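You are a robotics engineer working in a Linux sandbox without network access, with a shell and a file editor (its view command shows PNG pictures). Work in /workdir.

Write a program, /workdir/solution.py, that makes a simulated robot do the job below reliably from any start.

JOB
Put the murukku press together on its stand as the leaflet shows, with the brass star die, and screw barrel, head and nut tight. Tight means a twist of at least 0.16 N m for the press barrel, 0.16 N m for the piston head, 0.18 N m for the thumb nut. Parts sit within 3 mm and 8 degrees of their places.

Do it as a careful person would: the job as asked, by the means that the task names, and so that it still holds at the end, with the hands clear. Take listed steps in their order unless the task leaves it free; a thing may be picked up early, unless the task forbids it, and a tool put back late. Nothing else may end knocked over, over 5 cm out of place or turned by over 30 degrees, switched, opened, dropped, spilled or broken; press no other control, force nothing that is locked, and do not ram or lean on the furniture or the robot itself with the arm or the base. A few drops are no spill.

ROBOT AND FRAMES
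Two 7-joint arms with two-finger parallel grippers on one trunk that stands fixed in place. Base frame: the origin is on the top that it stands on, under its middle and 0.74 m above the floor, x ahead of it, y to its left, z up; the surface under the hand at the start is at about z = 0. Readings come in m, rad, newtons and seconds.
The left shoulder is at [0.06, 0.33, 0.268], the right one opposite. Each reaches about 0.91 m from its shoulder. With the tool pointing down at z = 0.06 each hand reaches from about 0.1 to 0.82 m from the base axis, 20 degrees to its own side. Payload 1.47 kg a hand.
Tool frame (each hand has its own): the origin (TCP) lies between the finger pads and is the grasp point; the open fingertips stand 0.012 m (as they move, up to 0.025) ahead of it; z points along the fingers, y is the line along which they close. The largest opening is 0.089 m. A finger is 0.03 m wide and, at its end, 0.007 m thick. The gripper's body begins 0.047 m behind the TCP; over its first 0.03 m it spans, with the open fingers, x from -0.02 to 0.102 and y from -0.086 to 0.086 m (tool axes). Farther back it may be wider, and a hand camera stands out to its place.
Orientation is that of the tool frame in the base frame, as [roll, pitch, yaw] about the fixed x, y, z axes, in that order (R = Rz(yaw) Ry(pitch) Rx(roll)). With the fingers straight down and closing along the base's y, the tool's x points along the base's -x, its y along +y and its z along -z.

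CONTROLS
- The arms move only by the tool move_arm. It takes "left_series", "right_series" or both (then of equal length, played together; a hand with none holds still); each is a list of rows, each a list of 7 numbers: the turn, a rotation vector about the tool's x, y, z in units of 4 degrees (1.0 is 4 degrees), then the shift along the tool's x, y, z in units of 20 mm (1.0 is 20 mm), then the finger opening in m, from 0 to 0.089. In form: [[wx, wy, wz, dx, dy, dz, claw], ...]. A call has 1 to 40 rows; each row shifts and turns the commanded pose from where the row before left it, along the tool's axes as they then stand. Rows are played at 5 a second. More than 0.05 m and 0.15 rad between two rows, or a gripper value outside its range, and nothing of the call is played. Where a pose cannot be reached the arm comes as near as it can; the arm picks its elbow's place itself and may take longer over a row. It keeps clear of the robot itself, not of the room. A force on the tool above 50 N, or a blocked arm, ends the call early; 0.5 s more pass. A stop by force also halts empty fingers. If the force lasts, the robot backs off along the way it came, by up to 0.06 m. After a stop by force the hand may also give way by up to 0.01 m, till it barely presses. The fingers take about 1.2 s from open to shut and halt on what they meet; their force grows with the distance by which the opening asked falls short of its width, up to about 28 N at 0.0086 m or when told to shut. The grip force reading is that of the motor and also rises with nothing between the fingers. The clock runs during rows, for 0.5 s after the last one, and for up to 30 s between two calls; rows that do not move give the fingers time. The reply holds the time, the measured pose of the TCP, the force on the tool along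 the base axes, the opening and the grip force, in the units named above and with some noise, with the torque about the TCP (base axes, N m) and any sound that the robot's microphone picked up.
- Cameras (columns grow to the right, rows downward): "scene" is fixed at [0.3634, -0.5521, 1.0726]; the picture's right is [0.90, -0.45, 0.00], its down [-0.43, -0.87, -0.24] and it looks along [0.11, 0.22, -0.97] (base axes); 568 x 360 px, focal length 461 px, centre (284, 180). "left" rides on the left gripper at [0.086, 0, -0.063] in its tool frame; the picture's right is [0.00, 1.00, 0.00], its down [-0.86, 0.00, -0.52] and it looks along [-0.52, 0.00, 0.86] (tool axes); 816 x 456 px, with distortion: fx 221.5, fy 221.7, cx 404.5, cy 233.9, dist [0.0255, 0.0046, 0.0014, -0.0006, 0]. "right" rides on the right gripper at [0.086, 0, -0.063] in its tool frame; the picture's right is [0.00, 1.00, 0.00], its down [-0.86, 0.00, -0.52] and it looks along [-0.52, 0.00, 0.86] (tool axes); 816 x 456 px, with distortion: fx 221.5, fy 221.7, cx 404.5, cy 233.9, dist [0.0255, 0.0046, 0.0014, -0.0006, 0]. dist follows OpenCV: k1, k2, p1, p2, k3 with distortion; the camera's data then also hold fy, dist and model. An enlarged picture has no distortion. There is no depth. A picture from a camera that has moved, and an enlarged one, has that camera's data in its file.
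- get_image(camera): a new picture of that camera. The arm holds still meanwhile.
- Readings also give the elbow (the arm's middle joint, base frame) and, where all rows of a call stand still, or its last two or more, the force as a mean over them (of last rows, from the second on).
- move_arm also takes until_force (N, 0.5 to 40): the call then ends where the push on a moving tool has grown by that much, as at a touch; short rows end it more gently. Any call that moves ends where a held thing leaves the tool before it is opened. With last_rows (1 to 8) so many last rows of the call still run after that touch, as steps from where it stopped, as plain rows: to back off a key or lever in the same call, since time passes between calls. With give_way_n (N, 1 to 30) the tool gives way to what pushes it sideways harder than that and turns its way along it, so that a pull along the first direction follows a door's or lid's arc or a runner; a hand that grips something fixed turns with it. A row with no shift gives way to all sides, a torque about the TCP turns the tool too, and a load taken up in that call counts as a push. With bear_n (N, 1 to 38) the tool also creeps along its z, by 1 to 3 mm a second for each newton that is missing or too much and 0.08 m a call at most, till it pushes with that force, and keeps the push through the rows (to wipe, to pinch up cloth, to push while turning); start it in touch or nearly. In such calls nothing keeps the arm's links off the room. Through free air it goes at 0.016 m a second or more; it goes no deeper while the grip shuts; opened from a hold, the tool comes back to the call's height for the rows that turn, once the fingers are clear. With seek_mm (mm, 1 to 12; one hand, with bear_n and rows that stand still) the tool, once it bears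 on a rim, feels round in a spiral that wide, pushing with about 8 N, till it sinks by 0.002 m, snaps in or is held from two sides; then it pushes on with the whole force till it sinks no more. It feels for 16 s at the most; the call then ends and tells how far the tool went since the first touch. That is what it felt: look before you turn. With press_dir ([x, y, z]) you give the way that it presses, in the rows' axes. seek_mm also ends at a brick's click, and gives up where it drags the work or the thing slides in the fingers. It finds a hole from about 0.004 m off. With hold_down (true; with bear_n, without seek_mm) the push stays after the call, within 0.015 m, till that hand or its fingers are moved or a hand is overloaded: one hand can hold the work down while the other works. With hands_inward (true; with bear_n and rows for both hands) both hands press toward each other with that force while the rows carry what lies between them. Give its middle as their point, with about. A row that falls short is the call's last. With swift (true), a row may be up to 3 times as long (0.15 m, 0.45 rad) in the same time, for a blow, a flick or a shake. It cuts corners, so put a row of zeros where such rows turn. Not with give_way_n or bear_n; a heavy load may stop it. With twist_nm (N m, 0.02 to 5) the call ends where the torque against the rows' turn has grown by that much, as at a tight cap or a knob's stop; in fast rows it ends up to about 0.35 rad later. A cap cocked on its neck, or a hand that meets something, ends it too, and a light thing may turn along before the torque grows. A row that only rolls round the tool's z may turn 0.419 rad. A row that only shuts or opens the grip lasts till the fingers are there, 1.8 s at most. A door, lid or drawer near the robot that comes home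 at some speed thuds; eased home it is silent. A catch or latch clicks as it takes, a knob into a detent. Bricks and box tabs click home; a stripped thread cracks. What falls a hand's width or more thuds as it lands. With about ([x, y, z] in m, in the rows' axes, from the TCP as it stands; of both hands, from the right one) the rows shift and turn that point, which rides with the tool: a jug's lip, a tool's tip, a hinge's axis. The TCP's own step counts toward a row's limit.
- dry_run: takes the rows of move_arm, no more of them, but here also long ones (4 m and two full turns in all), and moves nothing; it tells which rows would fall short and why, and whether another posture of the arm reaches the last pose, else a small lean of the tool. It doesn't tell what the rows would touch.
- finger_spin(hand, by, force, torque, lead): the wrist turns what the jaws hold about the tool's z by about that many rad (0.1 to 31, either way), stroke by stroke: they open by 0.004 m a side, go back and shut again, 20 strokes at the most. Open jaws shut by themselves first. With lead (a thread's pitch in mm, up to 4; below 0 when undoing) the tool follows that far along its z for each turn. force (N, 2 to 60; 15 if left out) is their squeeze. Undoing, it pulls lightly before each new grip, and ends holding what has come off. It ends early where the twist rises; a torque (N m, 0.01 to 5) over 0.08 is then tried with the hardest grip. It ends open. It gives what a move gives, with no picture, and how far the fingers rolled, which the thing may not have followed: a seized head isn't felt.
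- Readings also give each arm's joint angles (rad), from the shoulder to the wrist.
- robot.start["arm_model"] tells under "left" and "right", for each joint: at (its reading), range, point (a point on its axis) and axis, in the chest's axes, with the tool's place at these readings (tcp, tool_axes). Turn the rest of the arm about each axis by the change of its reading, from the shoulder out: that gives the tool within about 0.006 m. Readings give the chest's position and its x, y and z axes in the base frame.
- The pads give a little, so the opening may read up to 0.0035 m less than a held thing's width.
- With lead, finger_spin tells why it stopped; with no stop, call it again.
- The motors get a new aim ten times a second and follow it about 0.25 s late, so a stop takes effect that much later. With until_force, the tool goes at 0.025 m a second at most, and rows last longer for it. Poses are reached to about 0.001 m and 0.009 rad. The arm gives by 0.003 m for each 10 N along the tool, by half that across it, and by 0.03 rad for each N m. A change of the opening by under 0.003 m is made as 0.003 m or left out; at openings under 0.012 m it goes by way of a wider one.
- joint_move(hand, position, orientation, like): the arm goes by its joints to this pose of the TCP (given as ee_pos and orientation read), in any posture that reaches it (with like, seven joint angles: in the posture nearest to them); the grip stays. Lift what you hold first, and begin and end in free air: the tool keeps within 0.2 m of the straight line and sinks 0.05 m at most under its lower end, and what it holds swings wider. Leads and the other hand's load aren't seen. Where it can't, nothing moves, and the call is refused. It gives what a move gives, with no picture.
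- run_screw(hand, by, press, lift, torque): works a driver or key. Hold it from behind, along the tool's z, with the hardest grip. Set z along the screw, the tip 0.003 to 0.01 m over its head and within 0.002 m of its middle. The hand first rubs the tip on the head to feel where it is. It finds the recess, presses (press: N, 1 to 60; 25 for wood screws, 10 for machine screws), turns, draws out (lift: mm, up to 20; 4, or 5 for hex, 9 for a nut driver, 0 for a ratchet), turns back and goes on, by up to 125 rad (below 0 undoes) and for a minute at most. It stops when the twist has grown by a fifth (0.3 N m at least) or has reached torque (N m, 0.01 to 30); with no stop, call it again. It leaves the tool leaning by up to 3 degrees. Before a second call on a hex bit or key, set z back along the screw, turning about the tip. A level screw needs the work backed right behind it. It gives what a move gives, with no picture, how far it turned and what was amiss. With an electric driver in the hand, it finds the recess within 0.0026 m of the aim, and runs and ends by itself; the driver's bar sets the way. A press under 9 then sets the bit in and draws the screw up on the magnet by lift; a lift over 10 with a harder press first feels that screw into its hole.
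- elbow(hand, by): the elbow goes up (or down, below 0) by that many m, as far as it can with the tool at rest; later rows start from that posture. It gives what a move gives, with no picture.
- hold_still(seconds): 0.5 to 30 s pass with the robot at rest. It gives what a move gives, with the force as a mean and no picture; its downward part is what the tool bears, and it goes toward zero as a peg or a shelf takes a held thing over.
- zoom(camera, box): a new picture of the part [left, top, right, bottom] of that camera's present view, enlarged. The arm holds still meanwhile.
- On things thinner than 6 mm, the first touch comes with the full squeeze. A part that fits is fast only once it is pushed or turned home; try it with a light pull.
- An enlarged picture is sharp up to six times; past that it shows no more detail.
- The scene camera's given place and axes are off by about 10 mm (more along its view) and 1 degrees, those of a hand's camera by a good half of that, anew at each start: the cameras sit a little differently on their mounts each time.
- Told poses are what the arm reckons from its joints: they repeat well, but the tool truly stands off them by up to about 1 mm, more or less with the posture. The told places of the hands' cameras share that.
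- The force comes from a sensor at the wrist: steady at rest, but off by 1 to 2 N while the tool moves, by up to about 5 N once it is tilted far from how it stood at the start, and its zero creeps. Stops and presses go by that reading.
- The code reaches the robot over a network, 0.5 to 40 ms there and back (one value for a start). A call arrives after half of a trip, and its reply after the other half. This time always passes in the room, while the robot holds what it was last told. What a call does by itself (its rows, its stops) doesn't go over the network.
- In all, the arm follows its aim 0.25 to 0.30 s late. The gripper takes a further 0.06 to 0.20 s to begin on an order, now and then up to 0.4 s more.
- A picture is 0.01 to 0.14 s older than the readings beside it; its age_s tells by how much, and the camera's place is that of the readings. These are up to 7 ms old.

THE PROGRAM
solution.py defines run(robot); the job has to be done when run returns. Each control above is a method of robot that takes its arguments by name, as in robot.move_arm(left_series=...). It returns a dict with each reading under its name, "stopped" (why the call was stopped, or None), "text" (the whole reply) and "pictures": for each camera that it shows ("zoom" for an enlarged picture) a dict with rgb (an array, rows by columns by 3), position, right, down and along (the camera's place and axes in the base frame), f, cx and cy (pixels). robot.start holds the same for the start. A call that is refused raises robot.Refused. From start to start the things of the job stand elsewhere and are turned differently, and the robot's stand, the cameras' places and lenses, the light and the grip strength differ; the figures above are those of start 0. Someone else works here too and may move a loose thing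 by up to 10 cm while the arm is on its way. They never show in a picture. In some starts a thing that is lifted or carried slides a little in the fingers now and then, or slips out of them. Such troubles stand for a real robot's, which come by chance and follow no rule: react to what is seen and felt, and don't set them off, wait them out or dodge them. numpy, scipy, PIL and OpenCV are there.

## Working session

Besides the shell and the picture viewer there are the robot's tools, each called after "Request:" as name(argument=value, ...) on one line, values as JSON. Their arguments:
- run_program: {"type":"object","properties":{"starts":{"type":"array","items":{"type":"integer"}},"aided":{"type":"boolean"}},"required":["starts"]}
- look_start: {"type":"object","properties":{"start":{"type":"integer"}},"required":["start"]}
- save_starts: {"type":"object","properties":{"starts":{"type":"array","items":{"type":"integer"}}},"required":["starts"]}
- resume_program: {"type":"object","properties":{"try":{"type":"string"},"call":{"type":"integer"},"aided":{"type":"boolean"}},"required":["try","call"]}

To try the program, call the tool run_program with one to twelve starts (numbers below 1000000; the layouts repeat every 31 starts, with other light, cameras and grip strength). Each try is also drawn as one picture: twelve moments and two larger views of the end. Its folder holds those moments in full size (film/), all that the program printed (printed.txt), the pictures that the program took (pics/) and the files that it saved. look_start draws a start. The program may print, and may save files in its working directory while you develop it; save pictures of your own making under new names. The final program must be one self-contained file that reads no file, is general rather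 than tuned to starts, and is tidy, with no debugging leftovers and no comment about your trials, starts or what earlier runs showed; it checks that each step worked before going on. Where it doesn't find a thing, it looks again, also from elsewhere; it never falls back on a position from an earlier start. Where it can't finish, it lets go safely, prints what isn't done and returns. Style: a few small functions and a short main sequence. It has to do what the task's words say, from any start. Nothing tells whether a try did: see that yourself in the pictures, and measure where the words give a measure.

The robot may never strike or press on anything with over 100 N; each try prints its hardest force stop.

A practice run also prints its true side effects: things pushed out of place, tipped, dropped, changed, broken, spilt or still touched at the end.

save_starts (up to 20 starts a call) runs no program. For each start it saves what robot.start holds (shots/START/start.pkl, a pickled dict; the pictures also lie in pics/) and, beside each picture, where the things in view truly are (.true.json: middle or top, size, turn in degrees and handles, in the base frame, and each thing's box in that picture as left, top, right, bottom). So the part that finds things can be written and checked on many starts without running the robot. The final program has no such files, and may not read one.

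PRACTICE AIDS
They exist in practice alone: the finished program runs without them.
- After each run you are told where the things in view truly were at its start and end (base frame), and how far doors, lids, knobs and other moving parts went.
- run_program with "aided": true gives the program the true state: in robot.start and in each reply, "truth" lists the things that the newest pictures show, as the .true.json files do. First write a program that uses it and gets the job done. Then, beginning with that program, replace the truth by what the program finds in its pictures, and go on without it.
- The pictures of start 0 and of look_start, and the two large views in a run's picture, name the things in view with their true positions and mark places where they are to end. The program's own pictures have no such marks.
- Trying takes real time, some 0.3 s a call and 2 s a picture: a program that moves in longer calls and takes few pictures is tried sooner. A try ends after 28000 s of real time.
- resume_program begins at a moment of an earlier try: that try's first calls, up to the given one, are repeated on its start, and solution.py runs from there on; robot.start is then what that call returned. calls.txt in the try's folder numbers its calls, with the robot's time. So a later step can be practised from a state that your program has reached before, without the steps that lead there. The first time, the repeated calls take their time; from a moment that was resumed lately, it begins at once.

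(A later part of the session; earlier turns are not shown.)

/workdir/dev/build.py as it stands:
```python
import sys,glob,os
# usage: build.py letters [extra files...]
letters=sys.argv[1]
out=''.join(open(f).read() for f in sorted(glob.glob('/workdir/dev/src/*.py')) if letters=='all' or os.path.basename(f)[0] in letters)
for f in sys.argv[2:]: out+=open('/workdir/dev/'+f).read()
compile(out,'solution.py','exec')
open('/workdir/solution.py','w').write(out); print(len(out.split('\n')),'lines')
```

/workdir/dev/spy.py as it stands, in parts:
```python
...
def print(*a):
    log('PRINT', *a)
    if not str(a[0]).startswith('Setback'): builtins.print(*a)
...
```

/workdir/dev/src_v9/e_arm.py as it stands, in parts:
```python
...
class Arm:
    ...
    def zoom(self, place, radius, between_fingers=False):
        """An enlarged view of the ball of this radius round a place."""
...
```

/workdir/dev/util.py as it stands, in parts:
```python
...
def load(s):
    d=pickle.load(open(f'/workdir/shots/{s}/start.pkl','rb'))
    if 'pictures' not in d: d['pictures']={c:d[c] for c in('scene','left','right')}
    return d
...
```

```bash
cd /workdir; grep -n -A45 "> shove nut" runs/064_start239/log.txt | cut -c1-260
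```

```text
108:> shove nut
109-  #105 move_a l {'n': 8} t=1250 p=[ 0.222  -0.2232  0.1322] tilt=35.5 yaw=-135 f=[0.6 0.7 0.4] tq=[-0.04  0.07 -0.02] w=0.0000 g=22 q=[-1.1 -0.5  2.2  2.1  1.4  0.8  0.9] 
110-  #106 move_a l {'n': 9} t=1252 p=[ 0.2161 -0.3166  0.1176] tilt=25.6 yaw=-180 f=[0.3 0.  0.1] tq=[0.   0.06 0.01] w=0.0000 g=22 q=[-1.6 -1.1  2.3  0.8  1.1  1.7  0.9] 
111-  #107 move_a l {'n': 1} t=1253 p=[ 0.2168 -0.3164  0.1169] tilt=25.8 yaw=-180 f=[0.2 0.2 0. ] tq=[-0.02  0.06  0.02] w=0.0000 g=22 q=[-1.6 -1.1  2.3  0.8  1.1  1.7  0.9] 
112-  #108 move_a l {'n': 1} t=1255 p=[ 0.2149 -0.319   0.118 ] tilt=25.8 yaw=180 f=[ 0.1  0.4 -0.1] tq=[-0.05  0.05  0.04] w=0.0000 g=22 q=[-1.6 -1.1  2.3  0.8  1.1  1.7  0.9] 
113-  #109 move_a l {'n': 21, 'until_force': 3} t=1260 p=[ 0.1837 -0.3188  0.0631] tilt=25.8 yaw=180 f=[ 0.2  0.3 -0.1] tq=[-0.02  0.06  0.02] w=0.0000 g=22 q=[-1.5 -1.1  2.4  1.   1.1  1.5  0.9] 
114-  #110 move_a l {'n': 17, 'until_force': 2} t=1263 p=[ 0.1835 -0.3186  0.0551] tilt=25.8 yaw=180 f=[0.1 0.4 0.1] tq=[-0.04  0.04  0.03] w=0.0000 g=22 q=[-1.5 -1.1  2.4  1.   1.1  1.5  0.9] 
115-  #111 move_a l {'n': 5, 'bear_n': 4} t=1265 p=[ 0.1839 -0.3187  0.0542] tilt=25.6 yaw=180 f=[1.8 0.4 3.3] tq=[-0.01 -0.02  0.01] w=0.0000 g=22 q=[-1.5 -1.1  2.4  1.   1.1  1.5  0.9] 
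116-  #112 move_a l {'n': 21, 'bear_n': 4} t=1270 p=[ 0.1951 -0.2848  0.0404] tilt=25.8 yaw=180 f=[-0.7 -2.7  3.6] tq=[-0.08  0.05  0.01] w=0.0000 g=22 q=[-1.5 -1.1  2.3  1.2  1.1  1.5  0.7] 
117-  #113 move_a l {'n': 6} t=1272 p=[ 0.2263 -0.2832  0.1002] tilt=25.6 yaw=180 f=[0.1 0.3 0. ] tq=[-0.02  0.03  0.02] w=0.0000 g=22 q=[-1.5 -1.   2.3  1.1  1.1  1.6  0.8] 
118-  #114 move_a l {'n': 1} t=1272 p=[ 0.226  -0.2845  0.1033] tilt=25.8 yaw=180 f=[0.  0.4 0.1] tq=[-0.02  0.02  0.02] w=0.0000 g=22 q=[-1.5 -1.   2.3  1.1  1.1  1.6  0.8] 
119-  = push_along True left drags [ 0.1852 -0.3177  0.0545] [-0.435   0.     -0.9004] [0.02   0.0346 0.    ]
120-> search nut
121-  #116 move_a l {'n': 9} t=1275 p=[ 0.2032 -0.139   0.2703] tilt=11.7 yaw=144 f=[0.3 0.5 0.1] tq=[-0.06  0.06 -0.01] w=0.0000 g=22 q=[-0.3 -0.4  1.5  1.9  0.3  1.2  0.4] 
122-  #117 move_a l {'n': 8} t=1277 p=[0.1735 0.0552 0.493 ] tilt=9.6 yaw=121 f=[0.2 0.5 0.3] tq=[-0.05  0.03  0.  ] w=0.0000 g=22 q=[ 0.4 -0.7  0.4  1.8  0.3  1.8 -0.2] 
123-  #118 move_a l {'n': 1} t=1278 p=[0.1731 0.0551 0.4951] tilt=8.9 yaw=121 f=[0.3 0.6 0.3] tq=[-0.08  0.04  0.  ] w=0.0000 g=22 q=[ 0.4 -0.7  0.4  1.8  0.3  1.8 -0.2] 
124-  #119 move_a l {'n': 3} t=1279 p=[0.1664 0.1036 0.5506] tilt=0.3 yaw=115 f=[0.2 0.4 0.2] tq=[-0.06  0.04  0.01] w=0.0000 g=22 q=[ 0.4 -0.5  0.3  1.5  0.2  2.1 -0.3] 
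125-  #121 move_a r {'n': 8} t=1282 p=[ 0.2327 -0.4299  0.3402] tilt=1.6 yaw=124 f=[0.  1.3 0.9] tq=[-0.19 -0.01 -0.03] w=0.0888 g=0 q=[ 0.3 -1.1 -0.4  2.4 -0.4  1.8  1. ] 
126-  #122 move_a r {'n': 1} t=1282 p=[ 0.2314 -0.4298  0.3403] tilt=1.5 yaw=124 f=[-0.2  1.2  0.6] tq=[-0.17 -0.04 -0.03] w=0.0888 g=0 q=[ 0.3 -1.1 -0.4  2.4 -0.3  1.8  1. ] 
127-  #123 elbow r {'by': 0.3} t=1284 p=[ 0.2316 -0.4297  0.3402] tilt=1.5 yaw=124 f=[-0.1  1.2  0.4] tq=[-0.18 -0.02 -0.03] w=0.0888 g=0 q=[-0.3 -1.  -0.1  2.4 -0.1  1.7  0.6] right hand out of reach, approached as far as the arm can: row 1
128-  #124 move_a r {'n': 1} t=1284 p=[ 0.231  -0.4284  0.3402] tilt=1.5 yaw=124 f=[0.  1.1 0.6] tq=[-0.17  0.   -0.03] w=0.0888 g=0 q=[-0.3 -1.  -0.1  2.4 -0.1  1.7  0.6] 
129-  #125 move_a r {'n': 4} t=1286 p=[ 0.2073 -0.4407  0.2698] tilt=0.2 yaw=105 f=[-0.1  1.   0.5] tq=[-0.14 -0.02 -0.02] w=0.0888 g=0 q=[-0.5 -1.1 -0.1  2.7 -0.1  1.5  0.8] 
130-  #126 zoom right pic15
131-  #128 move_a r {'n': 10} t=1288 p=[ 0.2237 -0.378   0.27  ] tilt=0.3 yaw=150 f=[-0.3  0.9  0.7] tq=[-0.13 -0.06 -0.01] w=0.0888 g=0 q=[-0.1 -1.2 -0.1  2.7 -0.1  1.6  0.3] 
132-  #129 move_a r {'n': 12} t=1292 p=[ 0.2461 -0.2943  0.269 ] tilt=0.4 yaw=-150 f=[-0.4  0.7  0.5] tq=[-0.08 -0.05 -0.03] w=0.0884 g=0 q=[ 0.3 -1.1 -0.1  2.7 -0.1  1.5 -0.2] 
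133-  #130 move_a r {'n': 1} t=1292 p=[ 0.2476 -0.2941  0.2705] tilt=0.4 yaw=-150 f=[-0.1  1.1  0.6] tq=[-0.15 -0.03 -0.02] w=0.0888 g=0 q=[ 0.3 -1.1 -0.1  2.7 -0.1  1.5 -0.3] 
134-  #131 move_a r {'n': 4} t=1294 p=[ 0.2531 -0.273   0.2701] tilt=0.3 yaw=-135 f=[-0.1  1.1  0.8] tq=[-0.15 -0.03 -0.02] w=0.0888 g=0 q=[ 0.4 -1.  -0.1  2.7 -0.1  1.5 -0.4] 
135-  #132 zoom right pic16
136-  = identify nut True [ 0.1794 -0.3158  0.019 ] tilt 0.0 true [0.186, -0.321, 0.019] tilt 0 yaw 168.0
```

```bash
cd /workdir; python dev/build.py all; awk 'length > 120' solution.py; python -m pyflakes solution.py 2>/dev/null | head; cp solution.py dev/final_065.py; rm -rf dev/src_v10; cp -r dev/src dev/src_v10; cd dev; nproc; (timeout 400 python t14.py 237 2>&1 | tail -3 | cut -c1-400)
```

```text
2151 lines
2
237 baL*(40) riL(0) stL(0) baL(0) s5.2 s5.2 heR*(34) heL(0) s5.2 s5.2 crL(0) waL(15) nuL(0) s5.2 s4.5 help(65d) t=703 calls 558 pics 66 dry 0/86 cpu 45
```

Request:
run_program(starts=[241,242,243,244,245,246,247,248,249,250,251,268])

```text
start 241: the program ran to its end; ended at 1351 s after 796 calls; force stops 0; side effects: none; picture: runs/065_start241/film.png
truly, at the start (base frame, m): press stand middle [0.401, 0.203, 0.011], turned 13.0 degrees; die ring middle [0.45, 0.405, 0.018], turned -159.0 degrees; star die middle [0.365, 0.536, 0.022], turned -88.0 degrees; crank middle [0.337, -0.202, 0.031], turned -100.0 degrees; washer middle [0.322, -0.13, 0.023], turned -96.0 degrees; press barrel middle [0.512, 0.59, 0.037], turned 159.0 degrees; piston head middle [0.405, -0.203, 0.03], turned -87.0 degrees; thumb nut middle [0.376, -0.123, 0.019], turned -117.0 degrees; crank board middle [0.383, -0.076, 0.011], turned -96.0 degrees; ribbon die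 middle [0.367, 0.456, 0.022], turned -88.0 degrees; murukku press leaflet middle [0.634, 0.274, 0.133], turned -91.0 degrees; die board middle [0.415, 0.537, 0.011], turned -88.0 degrees; sev die middle [0.363, 0.616, 0.022], turned -88.0 degrees
truly, at the end (base frame, m): press stand middle [0.405, 0.204, 0.011], turned 9.0 degrees; die ring middle [0.405, 0.205, 0.025], turned 35.0 degrees; star die middle [0.405, 0.205, 0.021], turned 16.0 degrees; crank middle [0.43, 0.185, 0.165], turned -39.0 degrees; washer middle [0.405, 0.206, 0.155], turned -121.0 degrees; press barrel middle [0.405, 0.205, 0.07], turned 15.0 degrees; piston head middle [0.405, 0.205, 0.1], turned 54.0 degrees; thumb nut middle [0.405, 0.205, 0.164], turned 119.0 degrees
Setback: the fingers have missed the ring.
Setback: the left arm was stopped: stopped in row 1 (left hand): the held thing left the tool; the commanded pose is now the measured one.
The press is put together and tight.

start 242: the program ran to its end; ended at 1481 s after 844 calls; force stops 0; side effects: none; picture: runs/065_start242/film.png
truly, at the start (base frame, m): press stand middle [0.19, -0.044, 0.011], turned -1.0 degrees; die ring middle [0.314, 0.228, 0.02], turned 110.0 degrees; star die middle [0.248, 0.351, 0.022], turned -95.0 degrees; crank middle [0.238, -0.173, 0.039], turned 72.0 degrees; washer middle [0.236, -0.34, 0.023], turned -92.0 degrees; press barrel middle [0.357, 0.42, 0.037], turned -140.0 degrees; piston head middle [0.383, -0.278, 0.038], turned -36.0 degrees; thumb nut middle [0.318, -0.377, 0.019], turned 149.0 degrees; murukku press leaflet middle [0.529, 0.019, 0.133], turned -91.0 degrees; ribbon die middle [0.24, 0.271, 0.022], turned -95.0 degrees; crank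 board middle [0.293, -0.283, 0.011], turned -92.0 degrees; die board middle [0.298, 0.346, 0.011], turned -95.0 degrees
truly, at the end (base frame, m): press stand middle [0.192, -0.043, 0.011], turned -8.0 degrees; die ring middle [0.191, -0.042, 0.025], turned 105.0 degrees; star die middle [0.192, -0.042, 0.021], turned -113.0 degrees; crank middle [0.189, -0.01, 0.165], turned 93.0 degrees; washer middle [0.19, -0.043, 0.155], turned 5.0 degrees; press barrel middle [0.191, -0.042, 0.07], turned -105.0 degrees; piston head middle [0.191, -0.042, 0.1], turned 6.0 degrees; thumb nut middle [0.191, -0.042, 0.164], turned -154.0 degrees
Setback: the right arm was stopped: stopped in row 4 (right hand): the held thing left the tool; the commanded pose is now the measured one.
Setback: the left arm was stopped: stopped in row 1 (left hand): the held thing left the tool; the commanded pose is now the measured one.
The press is put together and tight.

start 243: the program ran to its end; ended at 1590 s after 936 calls; force stops 0; side effects: none; picture: runs/065_start243/film.png
truly, at the start (base frame, m): press stand middle [0.41, -0.198, 0.011], turned -134.0 degrees; die ring middle [0.372, -0.072, 0.02], turned 65.0 degrees; star die middle [0.222, -0.051, 0.022], turned -55.0 degrees; crank middle [0.755, -0.47, 0.035], turned -20.0 degrees; washer middle [0.665, -0.507, 0.023], turned -53.0 degrees; press barrel middle [0.34, 0.017, 0.037], turned -157.0 degrees; piston head middle [0.668, -0.389, 0.04], turned 102.0 degrees; thumb nut middle [0.616, -0.322, 0.013], turned -151.0 degrees; murukku press leaflet middle [0.653, -0.065, 0.133], turned -44.0 degrees; ribbon die middle [0.267, -0.116, 0.022], turned -55.0 degrees; die board middle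 [0.263, -0.022, 0.011], turned -55.0 degrees; sev die middle [0.176, 0.015, 0.022], turned -55.0 degrees; crank board middle [0.674, -0.426, 0.011], turned -53.0 degrees
truly, at the end (base frame, m): press stand middle [0.413, -0.198, 0.011], turned -138.0 degrees; die ring middle [0.412, -0.199, 0.025], turned -166.0 degrees; crank middle [0.395, -0.172, 0.165], turned 123.0 degrees; washer middle [0.412, -0.2, 0.155], turned 151.0 degrees; press barrel middle [0.412, -0.199, 0.07], turned -102.0 degrees; piston head middle [0.412, -0.199, 0.1], turned -55.0 degrees; thumb nut middle [0.412, -0.199, 0.164], turned -45.0 degrees
Setback: the right arm was stopped: stopped in row 6 (right hand): the held thing left the tool; the commanded pose is now the measured one.
Setback: the right arm was stopped: stopped in row 9 (right hand): the held thing left the tool; the commanded pose is now the measured one.
Setback: the washer sits askew in the fingers.
Setback: the right arm was stopped: stopped in row 5 (right hand): the held thing left the tool; the commanded pose is now the measured one.
The press is put together and tight.

start 244: the program ran to its end; ended at 1273 s after 735 calls; force stops 0; side effects: none; picture: runs/065_start244/film.png
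truly, at the start (base frame, m): press stand middle [0.448, -0.182, 0.011], turned -6.0 degrees; die ring middle [0.319, 0.043, 0.02], turned 123.0 degrees; star die middle [0.231, -0.033, 0.022], turned -52.0 degrees; crank middle [0.591, -0.401, 0.035], turned 128.0 degrees; washer middle [0.7, -0.497, 0.023], turned -51.0 degrees; press barrel middle [0.243, 0.105, 0.037], turned -95.0 degrees; piston head middle [0.736, -0.342, 0.04], turned -78.0 degrees; thumb nut middle [0.769, -0.469, 0.019], turned 29.0 degrees; murukku press leaflet middle [0.579, 0.031, 0.133], turned -45.0 degrees; ribbon die middle [0.281, -0.096, 0.022], turned -52.0 degrees; die board middle [0.27, -0.002, 0.011], turned -52.0 degrees; crank board middle [0.705, -0.416, 0.011], turned -51.0 degrees; sev die middle [0.181, 0.03, 0.022], turned -52.0 degrees
truly, at the end (base frame, m): press stand middle [0.452, -0.182, 0.011], turned -11.0 degrees; die ring middle [0.451, -0.182, 0.025], turned -138.0 degrees; star die middle [0.451, -0.182, 0.021], turned 39.0 degrees; crank middle [0.434, -0.155, 0.165], turned 122.0 degrees; washer middle [0.451, -0.183, 0.155], turned 49.0 degrees; press barrel middle [0.451, -0.182, 0.07], turned -74.0 degrees; piston head middle [0.451, -0.182, 0.1], turned 124.0 degrees; thumb nut middle [0.451, -0.182, 0.164], turned 145.0 degrees
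The press is put together and tight.

start 245: the program ran to its end; ended at 1297 s after 749 calls; force stops 0; side effects: none; picture: runs/065_start245/film.png
truly, at the start (base frame, m): press stand middle [0.416, -0.15, 0.011], turned -102.0 degrees; die ring middle [0.297, 0.003, 0.02], turned -178.0 degrees; star die middle [0.152, 0.039, 0.022], turned -53.0 degrees; crank middle [0.741, -0.429, 0.023], turned -155.0 degrees; washer middle [0.636, -0.41, 0.023], turned -45.0 degrees; press barrel middle [0.265, 0.115, 0.037], turned -125.0 degrees; piston head middle [0.591, -0.251, 0.04], turned 43.0 degrees; thumb nut middle [0.645, -0.331, 0.019], turned -148.0 degrees; murukku press leaflet middle [0.57, 0.046, 0.133], turned -44.0 degrees; crank board middle [0.633, -0.329, 0.011], turned -45.0 degrees; ribbon die middle [0.2, -0.025, 0.022], turned -53.0 degrees; die board middle [0.192, 0.069, 0.011], turned -53.0 degrees
truly, at the end (base frame, m): press stand middle [0.419, -0.149, 0.011], turned -107.0 degrees; die ring middle [0.418, -0.149, 0.025], turned -90.0 degrees; crank middle [0.401, -0.122, 0.165], turned 121.0 degrees; washer middle [0.418, -0.15, 0.155], turned 74.0 degrees; press barrel middle [0.418, -0.149, 0.07], turned -98.0 degrees; piston head middle [0.418, -0.149, 0.1], turned -148.0 degrees; thumb nut middle [0.418, -0.149, 0.164], turned -26.0 degrees
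The press is put together and tight.

start 246: the program ran to its end; ended at 1774 s after 1050 calls; force stops 0; side effects: none; picture: runs/065_start246/film.png
truly, at the start (base frame, m): press stand middle [0.477, -0.246, 0.011], turned 73.0 degrees; die ring middle [0.402, -0.016, 0.018], turned -40.0 degrees; star die middle [0.23, 0.0, 0.022], turned -46.0 degrees; crank middle [0.656, -0.312, 0.035], turned 54.0 degrees; washer middle [0.711, -0.483, 0.023], turned -34.0 degrees; press barrel middle [0.297, 0.135, 0.037], turned -123.0 degrees; piston head middle [0.708, -0.376, 0.04], turned -135.0 degrees; thumb nut middle [0.822, -0.398, 0.019], turned 170.0 degrees; murukku press leaflet middle [0.676, -0.051, 0.133], turned -47.0 degrees; ribbon die middle [0.285, -0.057, 0.022], turned -46.0 degrees; die board middle [0.266, 0.035, 0.011], turned -46.0 degrees; sev die middle [0.174, 0.058, 0.022], turned -46.0 degrees; crank board middle [0.693, -0.404, 0.011], turned -34.0 degrees
truly, at the end (base frame, m): press stand middle [0.48, -0.246, 0.011], turned 69.0 degrees; die ring middle [0.479, -0.247, 0.025], turned 19.0 degrees; crank middle [0.47, -0.216, 0.165], turned 107.0 degrees; washer middle [0.479, -0.247, 0.155], turned 61.0 degrees; press barrel middle [0.479, -0.247, 0.07], turned 107.0 degrees; piston head middle [0.479, -0.247, 0.1], turned 109.0 degrees; thumb nut middle [0.479, -0.247, 0.164], turned 18.0 degrees
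Setback: the right arm was stopped: stopped in row 10 (right hand): the held thing left the tool; the commanded pose is now the measured one.
Setback: the right arm was stopped: stopped in row 7 (right hand): the held thing left the tool; the commanded pose is now the measured one.
Setback: the right arm was stopped: stopped in row 4 (right hand): the held thing left the tool; the commanded pose is now the measured one.
Setback: the right arm was stopped: stopped in row 5 (right hand): the held thing left the tool; the commanded pose is now the measured one.
Setback: the right arm was stopped: stopped in row 4 (right hand): the held thing left the tool; the commanded pose is now the measured one.
The press is put together and tight.

start 247: the program ran to its end; ended at 1251 s after 702 calls; force stops 0; side effects: none; picture: runs/065_start247/film.png
truly, at the start (base frame, m): press stand middle [0.464, -0.219, 0.011], turned 155.0 degrees; die ring middle [0.357, 0.085, 0.02], turned -100.0 degrees; star die middle [0.24, -0.001, 0.022], turned -46.0 degrees; crank middle [0.597, -0.377, 0.035], turned -56.0 degrees; washer middle [0.655, -0.462, 0.023], turned -56.0 degrees; press barrel middle [0.293, 0.147, 0.037], turned -40.0 degrees; piston head middle [0.668, -0.335, 0.04], turned -15.0 degrees; thumb nut middle [0.767, -0.417, 0.019], turned -28.0 degrees; murukku press leaflet middle [0.647, -0.032, 0.133], turned -45.0 degrees; ribbon die middle [0.296, -0.059, 0.022], turned -46.0 degrees; die board middle [0.277, 0.033, 0.011], turned -46.0 degrees; crank board middle [0.667, -0.382, 0.011], turned -56.0 degrees
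truly, at the end (base frame, m): press stand middle [0.467, -0.217, 0.011], turned 150.0 degrees; die ring middle [0.465, -0.218, 0.025], turned -48.0 degrees; crank middle [0.449, -0.191, 0.165], turned 121.0 degrees; washer middle [0.465, -0.219, 0.155], turned 59.0 degrees; press barrel middle [0.465, -0.218, 0.07], turned -147.0 degrees; piston head middle [0.465, -0.218, 0.1], turned 123.0 degrees; thumb nut middle [0.465, -0.218, 0.164], turned 48.0 degrees
The press is put together and tight.

start 248: the program ran to its end; ended at 1250 s after 706 calls; force stops 0; side effects: none; picture: runs/065_start248/film.png
truly, at the start (base frame, m): press stand middle [0.472, -0.208, 0.011], turned -84.0 degrees; die ring middle [0.36, -0.04, 0.02], turned -50.0 degrees; star die middle [0.232, -0.073, 0.022], turned -29.0 degrees; crank middle [0.739, -0.366, 0.035], turned -178.0 degrees; washer middle [0.69, -0.492, 0.023], turned -45.0 degrees; press barrel middle [0.219, 0.06, 0.037], turned 29.0 degrees; piston head middle [0.618, -0.278, 0.03], turned 85.0 degrees; thumb nut middle [0.844, -0.462, 0.007], turned -20.0 degrees; murukku press leaflet middle [0.624, -0.035, 0.133], turned -42.0 degrees; ribbon die middle [0.302, -0.113, 0.022], turned -29.0 degrees; die board middle [0.257, -0.03, 0.011], turned -29.0 degrees; sev die middle [0.162, -0.034, 0.022], turned -29.0 degrees; crank board middle [0.686, -0.411, 0.011], turned -45.0 degrees
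truly, at the end (base frame, m): press stand middle [0.475, -0.207, 0.011], turned -88.0 degrees; die ring middle [0.475, -0.208, 0.025], turned 81.0 degrees; crank middle [0.458, -0.181, 0.165], turned 121.0 degrees; washer middle [0.475, -0.209, 0.155], turned 71.0 degrees; press barrel middle [0.475, -0.208, 0.07], turned 5.0 degrees; piston head middle [0.475, -0.208, 0.1], turned -56.0 degrees; thumb nut middle [0.475, -0.208, 0.164], turned 98.0 degrees
The press is put together and tight.

start 249: the program ran to its end; ended at 1449 s after 841 calls; force stops 0; side effects: none; picture: runs/065_start249/film.png
truly, at the start (base frame, m): press stand middle [0.342, 0.236, 0.011], turned 3.0 degrees; die ring middle [0.612, 0.237, 0.02], turned -133.0 degrees; star die middle [0.583, 0.345, 0.022], turned -133.0 degrees; crank middle [0.177, 0.003, 0.035], turned -127.0 degrees; washer middle [0.127, -0.087, 0.023], turned -137.0 degrees; press barrel middle [0.721, 0.255, 0.034], turned -73.0 degrees; piston head middle [0.208, -0.097, 0.04], turned 42.0 degrees; thumb nut middle [0.119, -0.163, 0.013], turned -55.0 degrees; murukku press leaflet middle [0.569, -0.046, 0.133], turned -135.0 degrees; ribbon die middle [0.528, 0.286, 0.022], turned -133.0 degrees; sev die middle [0.637, 0.404, 0.022], turned -133.0 degrees; die board middle [0.619, 0.311, 0.011], turned -133.0 degrees; crank board middle [0.209, -0.086, 0.011], turned -137.0 degrees
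truly, at the end (base frame, m): press stand middle [0.347, 0.232, 0.011], turned -1.0 degrees; die ring middle [0.347, 0.233, 0.025], turned 110.0 degrees; star die middle [0.346, 0.232, 0.021], turned 102.0 degrees; crank middle [0.378, 0.226, 0.165], turned -13.0 degrees; washer middle [0.346, 0.234, 0.155], turned -132.0 degrees; press barrel middle [0.347, 0.233, 0.07], turned 154.0 degrees; piston head middle [0.347, 0.233, 0.1], turned -11.0 degrees; thumb nut middle [0.347, 0.233, 0.164], turned 149.0 degrees
Setback: the left arm was stopped: stopped in row 1 (left hand): the held thing left the tool; the commanded pose is now the measured one.
The press is put together and tight.

start 250: the program ran to its end; ended at 2946 s after 1977 calls; force stops 0; side effects: none; picture: runs/065_start250/film.png
truly, at the start (base frame, m): press stand middle [0.173, -0.045, 0.011], turned 48.0 degrees; die ring middle [0.325, 0.302, 0.02], turned 24.0 degrees; star die middle [0.236, 0.347, 0.022], turned -87.0 degrees; crank middle [0.241, -0.268, 0.035], turned 167.0 degrees; washer middle [0.26, -0.34, 0.023], turned -90.0 degrees; press barrel middle [0.349, 0.43, 0.037], turned -86.0 degrees; piston head middle [0.371, -0.266, 0.04], turned -105.0 degrees; thumb nut middle [0.307, -0.182, 0.019], turned 168.0 degrees; murukku press leaflet middle [0.534, -0.014, 0.133], turned -91.0 degrees; crank board middle [0.315, -0.28, 0.011], turned -90.0 degrees; ribbon die middle [0.24, 0.267, 0.022], turned -87.0 degrees; die board middle [0.286, 0.35, 0.011], turned -87.0 degrees
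truly, at the end (base frame, m): press stand middle [0.176, -0.043, 0.011], turned 40.0 degrees; die ring middle [0.176, -0.042, 0.025], turned -37.0 degrees; crank middle [0.208, -0.04, 0.165], turned 4.0 degrees; washer middle [0.176, -0.042, 0.155], turned 56.0 degrees; press barrel middle [0.176, -0.042, 0.07], turned -145.0 degrees; piston head middle [0.176, -0.042, 0.1], turned -84.0 degrees; thumb nut middle [0.176, -0.042, 0.164], turned 132.0 degrees
Setback: the left arm was stopped: stopped in row 5 (left hand): the held thing left the tool; the commanded pose is now the measured one.
Setback: the left arm was stopped: stopped in row 5 (left hand): the held thing left the tool; the commanded pose is now the measured one.
Setback: the left arm was stopped: stopped in row 4 (left hand): the held thing left the tool; the commanded pose is now the measured one.
Setback: the crank is out of reach.
Setback: the crank is out of reach.
The press is put together and tight.

start 251: the program ran to its end; ended at 1597 s after 1076 calls; force stops 0; side effects: none; picture: runs/065_start251/film.png
truly, at the start (base frame, m): press stand middle [0.329, 0.222, 0.011], turned -137.0 degrees; die ring middle [0.457, 0.6, 0.016], turned -116.0 degrees; star die middle [0.315, 0.47, 0.022], turned -90.0 degrees; crank middle [0.32, -0.065, 0.035], turned 167.0 degrees; washer middle [0.245, -0.113, 0.023], turned -105.0 degrees; press barrel middle [0.39, 0.484, 0.037], turned 56.0 degrees; piston head middle [0.346, -0.183, 0.038], turned -122.0 degrees; thumb nut middle [0.317, -0.274, 0.007], turned -52.0 degrees; ribbon die middle [0.315, 0.39, 0.022], turned -90.0 degrees; die board middle [0.365, 0.47, 0.011], turned -90.0 degrees; murukku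 press leaflet middle [0.58, 0.221, 0.133], turned -90.0 degrees; crank board middle [0.314, -0.07, 0.011], turned -105.0 degrees; sev die middle [0.315, 0.55, 0.022], turned -90.0 degrees
truly, at the end (base frame, m): press stand middle [0.331, 0.223, 0.011], turned -140.0 degrees; die ring middle [0.33, 0.224, 0.025], turned 79.0 degrees; star die middle [0.331, 0.223, 0.021], turned 133.0 degrees; crank middle [0.345, 0.252, 0.165], turned 62.0 degrees; washer middle [0.33, 0.224, 0.155], turned -18.0 degrees; press barrel middle [0.33, 0.224, 0.07], turned -35.0 degrees; piston head middle [0.33, 0.224, 0.1], turned -26.0 degrees; thumb nut middle [0.33, 0.224, 0.164], turned -109.0 degrees
Setback: the left arm was stopped: stopped in row 1 (left hand): the held thing left the tool; the commanded pose is now the measured one.
Setback: the right arm was stopped: stopped in row 5 (right hand): the held thing left the tool; the commanded pose is now the measured one.
The press is put together and tight.

start 268: the program ran to its end; ended at 1298 s after 795 calls; force stops 0; side effects: none; picture: runs/065_start268/film.png
truly, at the start (base frame, m): press stand middle [0.314, 0.121, 0.011], turned 150.0 degrees; die ring middle [0.515, 0.338, 0.02], turned 141.0 degrees; star die middle [0.519, 0.425, 0.022], turned -163.0 degrees; crank middle [0.13, -0.085, 0.035], turned -144.0 degrees; washer middle [0.081, -0.067, 0.023], turned -135.0 degrees; press barrel middle [0.629, 0.342, 0.037], turned -21.0 degrees; piston head middle [0.264, -0.068, 0.04], turned -153.0 degrees; thumb nut middle [0.126, -0.183, 0.019], turned -105.0 degrees; murukku press leaflet middle [0.534, -0.01, 0.133], turned -135.0 degrees; ribbon die middle [0.443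, 0.401, 0.022], turned -163.0 degrees; die board middle [0.534, 0.377, 0.011], turned -163.0 degrees; crank board middle [0.162, -0.064, 0.011], turned -135.0 degrees; sev die middle [0.596, 0.449, 0.022], turned -163.0 degrees
truly, at the end (base frame, m): press stand middle [0.319, 0.119, 0.011], turned 145.0 degrees; die ring middle [0.321, 0.119, 0.025], turned -24.0 degrees; star die middle [0.32, 0.119, 0.021], turned 23.0 degrees; crank middle [0.332, 0.089, 0.165], turned -69.0 degrees; washer middle [0.321, 0.12, 0.155], turned -157.0 degrees; press barrel middle [0.321, 0.119, 0.07], turned -100.0 degrees; piston head middle [0.321, 0.119, 0.1], turned 113.0 degrees; thumb nut middle [0.321, 0.119, 0.164], turned 87.0 degrees
The press is put together and tight.
```

```bash
cd /workdir/dev; cat t60.py; cat dies.py; cat fin.py
```

```text
import sys,glob,cv2,numpy as np,os
tiles=[]
for d in sorted(glob.glob('/workdir/runs/%s_start*'%sys.argv[1])):
    p=sorted(glob.glob(d+'/pics/*zoom*.png'),key=lambda f:int(os.path.basename(f).split('_')[0])); n=[int(os.path.basename(f).split('_')[0]) for f in p]
    pairs=[i for i in range(len(p)-1) if n[i+1]==n[i]+1]
    row=[]
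    for f in (p[pairs[1]+1],p[pairs[1]+2]):
        im=cv2.imread(f); h,w=im.shape[:2]; im=im[:, (w-h)//2:(w+h)//2]; row.append(cv2.resize(im,(190,190),interpolation=cv2.INTER_AREA))
    t=np.hstack(row); cv2.putText(t,d.split('start')[-1],(4,20),0,0.6,(0,0,255),2); tiles.append(t)
while len(tiles)%4: tiles.append(0*tiles[0])
cv2.imwrite('/workdir/dev/b.png',np.vstack([np.hstack(tiles[i:i+4]) for i in range(0,len(tiles),4)]))
import sys,glob,cv2,numpy as np,os
# pairs of consecutive zooms = (check of the press, look in hand); show the 3rd pair's first and the last pair's second
tiles=[]
for d in sorted(glob.glob('/workdir/runs/%s_start*'%sys.argv[1])):
    p=sorted(glob.glob(d+'/pics/*zoom*.png'),key=lambda f:int(os.path.basename(f).split('_')[0])); n=[int(os.path.basename(f).split('_')[0]) for f in p]
    pairs=[i for i in range(len(p)-1) if n[i+1]==n[i]+1]
    row=[]
    for f in (p[pairs[min(2+max(0,len(pairs)-7)*0,len(pairs)-1)]],p[pairs[-1]+1]):
        im=cv2.imread(f); h,w=im.shape[:2]; im=im[:, (w-h)//2:(w+h)//2]; row.append(cv2.resize(im,(190,190),interpolation=cv2.INTER_AREA))
    t=np.hstack(row); cv2.putText(t,d.split('start')[-1]+' n%d'%len(pairs),(4,20),0,0.6,(0,0,255),2); tiles.append(t)
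while len(tiles)%4: tiles.append(0*tiles[0])
cv2.imwrite('/workdir/dev/o.png',np.vstack([np.hstack(tiles[i:i+4]) for i in range(0,len(tiles),4)]))
import sys,glob,cv2,numpy as np
tiles=[]
for d in sorted(glob.glob('/workdir/runs/%s_start*'%sys.argv[1])):
    f=sorted(glob.glob(d+'/film/*.png'))[-1]
    t=cv2.resize(cv2.imread(f),(400,250),interpolation=cv2.INTER_AREA); cv2.putText(t,d.split('start')[-1],(4,20),0,0.7,(0,0,255),2); tiles.append(t)
while len(tiles)%4: tiles.append(0*tiles[0])
cv2.imwrite('/workdir/dev/o.png',np.vstack([np.hstack(tiles[i:i+4]) for i in range(0,len(tiles),4)]))
```

View /workdir/runs/065_start250/film.png

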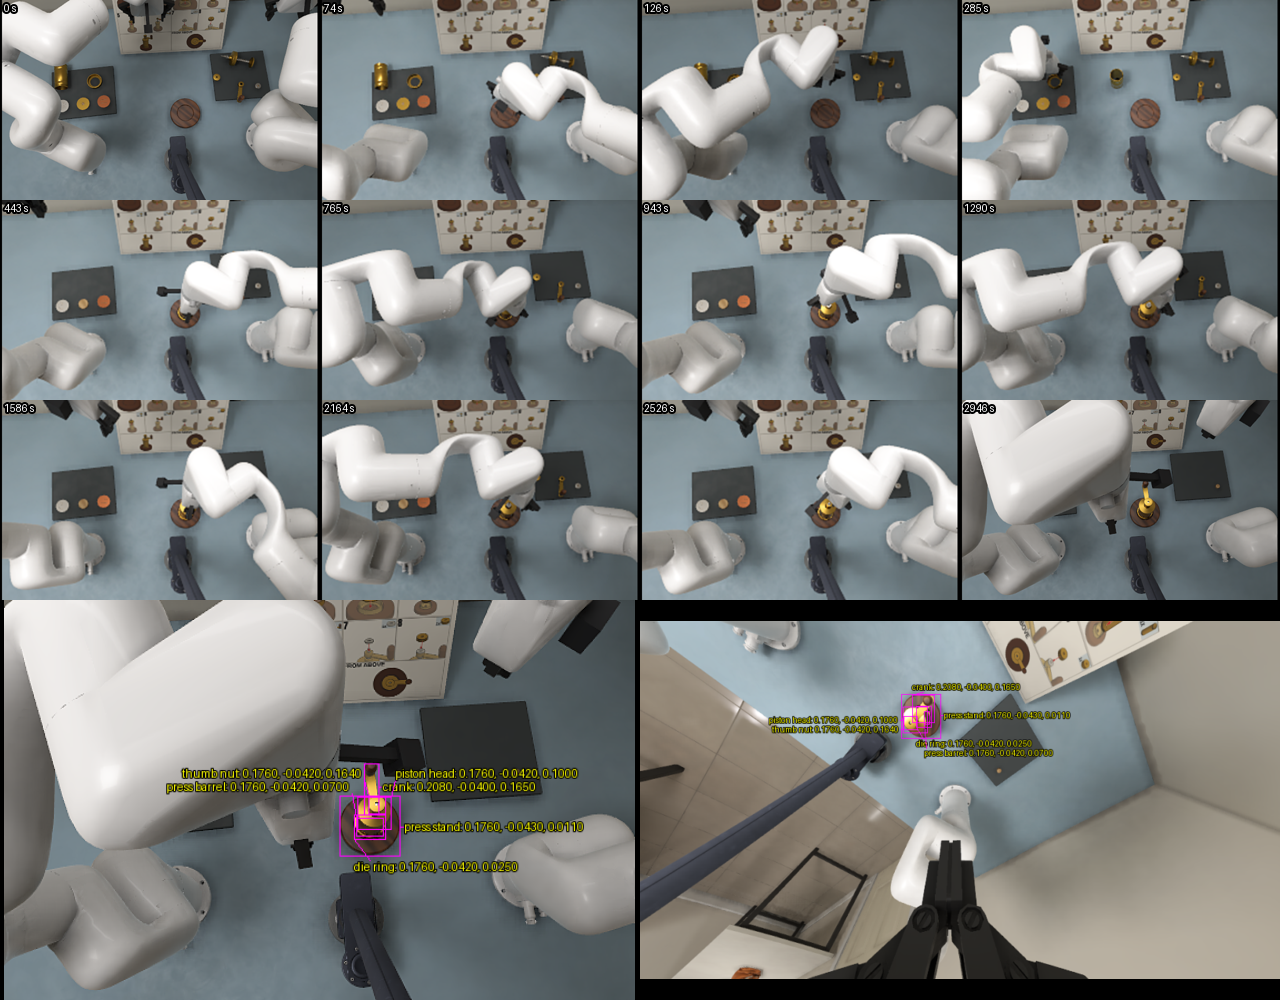

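```bash
cd /workdir/dev; python - <<'E'
import glob, json, os, numpy as np
p=sorted(glob.glob('/workdir/runs/065_start250/pics/*zoom.json'),key=lambda f:int(os.path.basename(f).split('_')[0]))
for f in p:
    n=int(os.path.basename(f).split('_')[0])
    if 560<n<1000 or 1700<n<1830:
        d=json.load(open(f)); c,a=np.array(d['position']),np.array(d['along']); print(n, c.round(2), 'hits', (c+a*(0.03-c[2])/a[2])[:2].round(2), round(d['f']))
E
cat src/h_look.py | sed -n 60,232p
```

```text
562 [ 0.13 -0.12  0.3 ] hits [0.21 0.02] 426
566 [ 0.32 -0.31  0.2 ] hits [ 0.23 -0.26] 593
576 [ 0.17 -0.22  0.2 ] hits [ 0.26 -0.28] 589
583 [ 0.36 -0.3   0.17] hits [ 0.27 -0.27] 558
597 [ 0.31 -0.33  0.33] hits [ 0.16 -0.23] 382
603 [ 0.17 -0.24  0.33] hits [ 0.32 -0.33] 384
615 [0.22 0.03 0.3 ] hits [ 0.14 -0.11] 431
621 [ 0.12 -0.11  0.3 ] hits [0.23 0.01] 431
627 [ 0.18 -0.25  0.2 ] hits [ 0.29 -0.28] 596
632 [ 0.34 -0.23  0.2 ] hits [ 0.25 -0.28] 592
639 [ 0.2  -0.13  0.3 ] hits [0.15 0.03] 426
644 [0.11 0.01 0.3 ] hits [ 0.23 -0.1 ] 427
649 [ 0.2  -0.22  0.2 ] hits [ 0.28 -0.29] 593
654 [ 0.26 -0.36  0.2 ] hits [ 0.26 -0.26] 592
663 [0.2  0.04 0.3 ] hits [ 0.15 -0.12] 429
667 [ 0.11 -0.11  0.3 ] hits [0.23 0.01] 431
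671 [ 0.18 -0.25  0.2 ] hits [ 0.28 -0.28] 592
676 [ 0.34 -0.23  0.2 ] hits [ 0.25 -0.28] 596
684 [ 0.22 -0.12  0.3 ] hits [0.14 0.02] 426
689 [0.11 0.01 0.3 ] hits [ 0.23 -0.1 ] 426
695 [ 0.19 -0.23  0.2 ] hits [ 0.28 -0.29] 589
708 [ 0.24 -0.36  0.2 ] hits [ 0.27 -0.26] 589
720 [0.2  0.04 0.3 ] hits [ 0.16 -0.12] 431
725 [ 0.11 -0.11  0.3 ] hits [0.23 0.01] 431
732 [ 0.18 -0.25  0.2 ] hits [ 0.28 -0.28] 592
737 [ 0.34 -0.23  0.2 ] hits [ 0.25 -0.28] 596
745 [ 0.18 -0.14  0.3 ] hits [0.18 0.03] 429
754 [0.2  0.04 0.3 ] hits [ 0.15 -0.12] 426
758 [ 0.31 -0.2   0.2 ] hits [ 0.25 -0.29] 586
763 [ 0.29 -0.36  0.2 ] hits [ 0.26 -0.26] 586
772 [0.2  0.04 0.3 ] hits [ 0.15 -0.12] 431
778 [ 0.11 -0.11  0.3 ] hits [0.23 0.01] 429
782 [ 0.18 -0.25  0.2 ] hits [ 0.28 -0.28] 596
787 [ 0.34 -0.23  0.2 ] hits [ 0.25 -0.28] 596
795 [ 0.17 -0.13  0.3 ] hits [0.17 0.03] 426
804 [0.2  0.03 0.3 ] hits [ 0.15 -0.12] 426
808 [ 0.29 -0.19  0.2 ] hits [ 0.26 -0.3 ] 589
813 [ 0.31 -0.35  0.2 ] hits [ 0.25 -0.26] 589
825 [0.2  0.04 0.3 ] hits [ 0.15 -0.12] 431
830 [ 0.11 -0.11  0.3 ] hits [0.23 0.01] 429
836 [ 0.18 -0.25  0.2 ] hits [ 0.28 -0.28] 592
841 [ 0.34 -0.23  0.2 ] hits [ 0.25 -0.28] 596
850 [ 0.2  -0.13  0.3 ] hits [0.15 0.03] 426
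855 [0.11 0.01 0.3 ] hits [ 0.23 -0.1 ] 424
860 [ 0.2  -0.22  0.2 ] hits [ 0.28 -0.29] 593
865 [ 0.26 -0.36  0.2 ] hits [ 0.26 -0.26] 589
875 [0.2  0.04 0.3 ] hits [ 0.15 -0.12] 429
880 [ 0.11 -0.11  0.3 ] hits [0.23 0.01] 431
884 [ 0.18 -0.25  0.2 ] hits [ 0.28 -0.28] 596
889 [ 0.34 -0.23  0.2 ] hits [ 0.25 -0.28] 592
896 [ 0.22 -0.12  0.3 ] hits [0.13 0.02] 426
902 [0.11 0.01 0.3 ] hits [ 0.23 -0.1 ] 427
906 [ 0.2  -0.22  0.2 ] hits [ 0.28 -0.29] 592
911 [ 0.26 -0.36  0.2 ] hits [ 0.26 -0.26] 589
921 [0.2  0.04 0.3 ] hits [ 0.15 -0.12] 431
926 [ 0.11 -0.11  0.3 ] hits [0.23 0.01] 431
932 [ 0.18 -0.25  0.2 ] hits [ 0.28 -0.28] 596
937 [ 0.34 -0.23  0.2 ] hits [ 0.25 -0.28] 596
945 [ 0.22 -0.12  0.3 ] hits [0.13 0.02] 426
951 [0.11 0.01 0.3 ] hits [ 0.23 -0.1 ] 429
957 [ 0.19 -0.23  0.2 ] hits [ 0.28 -0.29] 593
962 [ 0.29 -0.36  0.2 ] hits [ 0.26 -0.26] 589
972 [0.2  0.04 0.3 ] hits [ 0.15 -0.12] 429
977 [ 0.11 -0.11  0.3 ] hits [0.23 0.01] 431
981 [ 0.18 -0.25  0.2 ] hits [ 0.28 -0.28] 592
986 [ 0.34 -0.23  0.2 ] hits [ 0.25 -0.28] 592
994 [ 0.22 -0.12  0.3 ] hits [0.14 0.02] 426
999 [0.11 0.01 0.3 ] hits [ 0.23 -0.1 ] 424
1702 [ 0.18 -0.25  0.2 ] hits [ 0.28 -0.28] 596
1707 [ 0.34 -0.23  0.2 ] hits [ 0.25 -0.28] 592
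1716 [ 0.22 -0.12  0.3 ] hits [0.14 0.02] 427
1721 [0.11 0.01 0.3 ] hits [ 0.23 -0.1 ] 426
1725 [ 0.19 -0.23  0.2 ] hits [ 0.28 -0.29] 596
1731 [ 0.28 -0.36  0.2 ] hits [ 0.26 -0.26] 589
1743 [0.2  0.04 0.3 ] hits [ 0.15 -0.12] 431
1748 [ 0.11 -0.11  0.3 ] hits [0.23 0.01] 431
1755 [ 0.18 -0.25  0.2 ] hits [ 0.28 -0.28] 592
1760 [ 0.34 -0.23  0.2 ] hits [ 0.25 -0.28] 596
1768 [ 0.22 -0.12  0.3 ] hits [0.14 0.02] 426
1773 [0.11 0.01 0.3 ] hits [ 0.23 -0.1 ] 427
1777 [ 0.19 -0.23  0.2 ] hits [ 0.28 -0.29] 592
1782 [ 0.29 -0.36  0.2 ] hits [ 0.26 -0.26] 589
1794 [0.2  0.04 0.3 ] hits [ 0.15 -0.12] 429
1800 [ 0.11 -0.11  0.3 ] hits [0.23 0.01] 429
1806 [ 0.18 -0.25  0.2 ] hits [ 0.28 -0.28] 592
1811 [ 0.34 -0.23  0.2 ] hits [ 0.25 -0.28] 599
1814 [ 0.38 -0.27  0.17] hits [ 0.29 -0.28] 562
1824 [ 0.09 -0.03  0.28] hits [ 0.24 -0.06] 715
1825 [ 0.09 -0.03  0.28] hits [ 0.24 -0.06] 390
    points, middle = world.obstacles(but=[disc]), apply(frame, disc.middle)
    ground = points[np.linalg.norm((points - middle)[:, :2], axis=1) < 0.012, 2].max(initial=0)
    return abs(middle[2] - disc.radius - ground) < 4 * MM


def identify(world, thing, views, middle, half, shunned=()):
    """Looks for a thing in the pictures, within a square; notes its pose and tells whether it was found."""
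    others, places = neighbours(world, thing), world.on_bench(grid(middle, half, thing.radius / 5))
    best = GOOD_MATCH
    for start in proposals(thing, views, places, others) + ([] if thing.pose is None else [thing.pose]):
        frame, match = settle(thing, start, views, others)
        centre = apply(frame, thing.middle)
        match -= 0.3 * sum(np.linalg.norm(centre - place) < 0.015 for place in shunned)
        match -= 0.3 * ramp(np.linalg.norm(centre - middle), 0.45, 0.7)
        match -= 0.3 * ramp(np.abs(apply(frame, thing.corners)[:, 2].min() - LEVELS).min(), 4 * MM, 10 * MM)
        match -= 0.3 * (thing.on_edge(frame) and not stands_free(world, thing, frame))
        if match > best and sum(view.covers(centre) for view in views) > 1:
            thing.pose, best = frame, match
    return best > GOOD_MATCH


def calibrate(world, arm):
    """Learns how an arm's camera sits on its mount, unless that is known."""
    if not arm.eye.calibrated:
        stand, low = world.stack[0], max(0.14, max(part.top for part in world.stack) + 0.06)
        views = look_round(world, arm, stand.centre, 0.1, low + np.array([0.1, 0, 0.08, 0]))
        frame = stand.pose
        if len(views) < 3 or fit_mounting(arm.eye, stand, views, world.located(but=[stand])) < 0.6:
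            arm.eye.error, stand.pose = np.eye(4), frame
            raise Trouble(f"the {arm.side} camera has no clear view of the stand")
        arm.eye.calibrated = True


def stations(world):
    """Places that cover the bench: first the row along the leaflet, then the next one, then the rest."""
    rows = [(x, y, 0) for y in (-0.24, -0.5) for x in (-0.39, -0.13, 0.13, 0.39)]
    rest = [(x, y, 0) for y in (0, -0.24, -0.5) for x in (-0.62, 0.62)] + [(x, 0, 0) for x in (-0.36, 0.36)]
    return apply(world.leaflet.pose, rows + rest)


def view_station(world, place):
    return look_round(world, best_viewer(world, place, 0.27), place, 0.19, (0.27, 0.27))


def nearest_first(places, near):
    return places[np.argsort(np.linalg.norm(places - near, axis=1))]


def search(world, thing):
    """Looks for a thing where it was lost, then all over the bench; shuns what was mistaken for it before."""
    places = stations(world)
    if thing.lost_at is not None:
        places = [thing.lost_at * (1, 1, 0), *nearest_first(places, thing.lost_at)]
    for place in places + world.chance.normal(0, 0.02, np.shape(places)) * (1, 1, 0):
        if identify(world, thing, view_station(world, place), place, 0.22, thing.mirages):
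            return
    thing.mirages = []
    raise Trouble(f"the {thing.name} is nowhere in sight")


def close_views(world, arm, place, radius, top):
    calibrate(world, arm)
    return look_round(world, arm, place, radius + 0.025, [max(0.14, top + 0.07)] * 2)


def inspect(world, arm, thing):
    """Measures a thing's pose from close by; tells whether it is still about where it was."""
    views = close_views(world, arm, thing.centre, thing.radius, thing.top)
    if views and not identify(world, thing, views, thing.centre, 0.06):
        thing.mirages.append(thing.centre)
        thing.lose()
    elif views and mistaken(thing, views):
        thing.pose = thing.flipped()
    return bool(views) and thing.pose is not None


def spot_stand(world, views, middle, half):
    """Looks for the stand in the pictures and puts it, with what is on it, where it is seen."""
    stand = world.stack[0]
    frame, score = best_place(views, stand_marks(), spread(grid(middle, half, 0.02), [np.eye(3)]), 0.02, 0)
    if score > 0.55:
        for part in world.stack[1:]:
            part.pose = shifted(part.pose, frame[:3, 3] - stand.pose[:3, 3])
        stand.pose = frame
    return score > 0.55


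def fit_stack(world, views):
    """The place of the stand and that of the axis of the round parts on it, as the pictures show them, or None."""
    stand, parts = world.stack[0], [part for part in world.stack[1:] if part.name in ("ring", "barrel", "head")]
    frame, match = fit(stand, stand.pose, views, RESTING, others=world.located(but=[stand]))
    axis, axis_match = frame, match
    if parts:
        pieces = [(colour, np.maximum(corners + part.pose[2, 3] * Z, (-1, -1, stand.height)))
                  for part in parts for colour, corners in part.pieces]
        start = pose(world.axis + frame[:3, 3] - stand.pose[:3, 3])
        axis, axis_match = fit(Thing("press", pieces, spacing=1), start, views, RESTING, COARSE_TO_FINE[2:],
                               world.located(but=[stand, world.things["star die"], *parts]))
    if math.isnan(match):
        frame, match = axis, axis_match
    return (frame[:3, 3], axis[:3, 3]) if min(match, axis_match) > 0.45 and gap(frame, axis) < 5 * MM else None


def gauge_stack(world, arm):
    """Measures where the press stands, as this arm sees it; searches for it if it has been moved."""
    crank = world.things["crank"]
    for _ in range(2):
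        top, around = max(part.top for part in world.stack), world.axis
        views = close_views(world, arm, around + top / 2 * Z, 0.055 + top / 4, top)
        if crank in world.stack:
            crank.pose = best_heading(crank, views, crank.pose[:3, 3])
        if found := fit_stack(world, views):
            for part in world.stack:
                part.pose[:2, 3] = found[part is not world.stack[0]][:2]
            world.gauged_by = arm
            return
        places = [around, *nearest_first(stations(world), around)[:4]]
        if not any(spot_stand(world, view_station(world, place), place, 0.2) for place in places):
            break
    raise Trouble("the stand is not in clear sight")


def get_bearings(world, robot):
    """Finds the leaflet, and with it the bench and the walls, and draws both hands up and back."""
    scene = robot.start["pictures"]["scene"]
    views = [View(scene, Eye(scene))] + [View(arm.lens, arm.eye, arm.own_parts()) for arm in world.arms]
    for swivel in (0.8, 1.6, None):
        frame, score = find_leaflet(views)
        if score > 0.5:
            world.place_leaflet(frame)
            for arm in world.arms:
                arm.go(pose(arm.posts[0][:3, 3], arm.aim[:3, :3]))
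            return
        for arm in world.arms if swivel else ():
            arm.go(shifted(arm.aim, 0.03 * Z))
            arm.go(arm.aim @ pose(axes=turn(-math.copysign(swivel, arm.joints[6]) * Z)))
            views = views[-4:] + [arm.look()]
    raise Trouble("the leaflet is not in sight")


def map_table(world, views):
    """Finds the two boards, and the bare parts of the table."""
    middles = apply(world.leaflet.pose, [(-0.3, -0.24, 0), (0.3, -0.24, 0)])
    found = [[find_board(board, views, middle, world.located()) for middle in middles] for board in world.boards]
    crossed = found[0][1][1] + found[1][0][1] > found[0][0][1] + found[1][1][1] + 0.1
    world.boards[0].pose, world.boards[1].pose = found[0][int(crossed)][0], found[1][1 - crossed][0]
    places = grid(middles.mean(0), 0.7, 0.01)
    table = np.nan_to_num([view.shows("table", places) for view in views]).max(0) > 0.5
    side = round(len(places) ** 0.5)
    table = ndimage.binary_erosion(ndimage.binary_closing(table.reshape(side, side)), iterations=3)
    world.bare = world.on_bench(places[table.ravel()])


def survey(world):
    """Maps the bench: the stand, the boards, the bare table and whatever parts are in sight."""
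    middle, views = apply(world.leaflet.pose, -0.26 * Y), []
    for row in np.split(stations(world)[:8], 2):
        views += [view for place in row for view in view_station(world, place)]
        if spot_stand(world, views, middle, 0.5):
            break
    else:
        raise Trouble("the stand is not in sight")
    for arm in sorted(world.arms, key=lambda arm: arm.waiting):
        if any(view.eye is arm.eye for view in views):
            calibrate(world, arm)
    nearby = spread(grid(world.leaflet.pose[:3, 3], 0.03, 0.01), [world.leaflet.pose[:3, :3]])
    frame, score = best_place(views, leaflet_marks(), nearby, 0.01, 3)
    if score > 0.5:
        world.leaflet.pose = frame
    for thing in world.things.values():
        if thing.pose is None:
            identify(world, thing, views, middle, 0.7)
    map_table(world, views)
```

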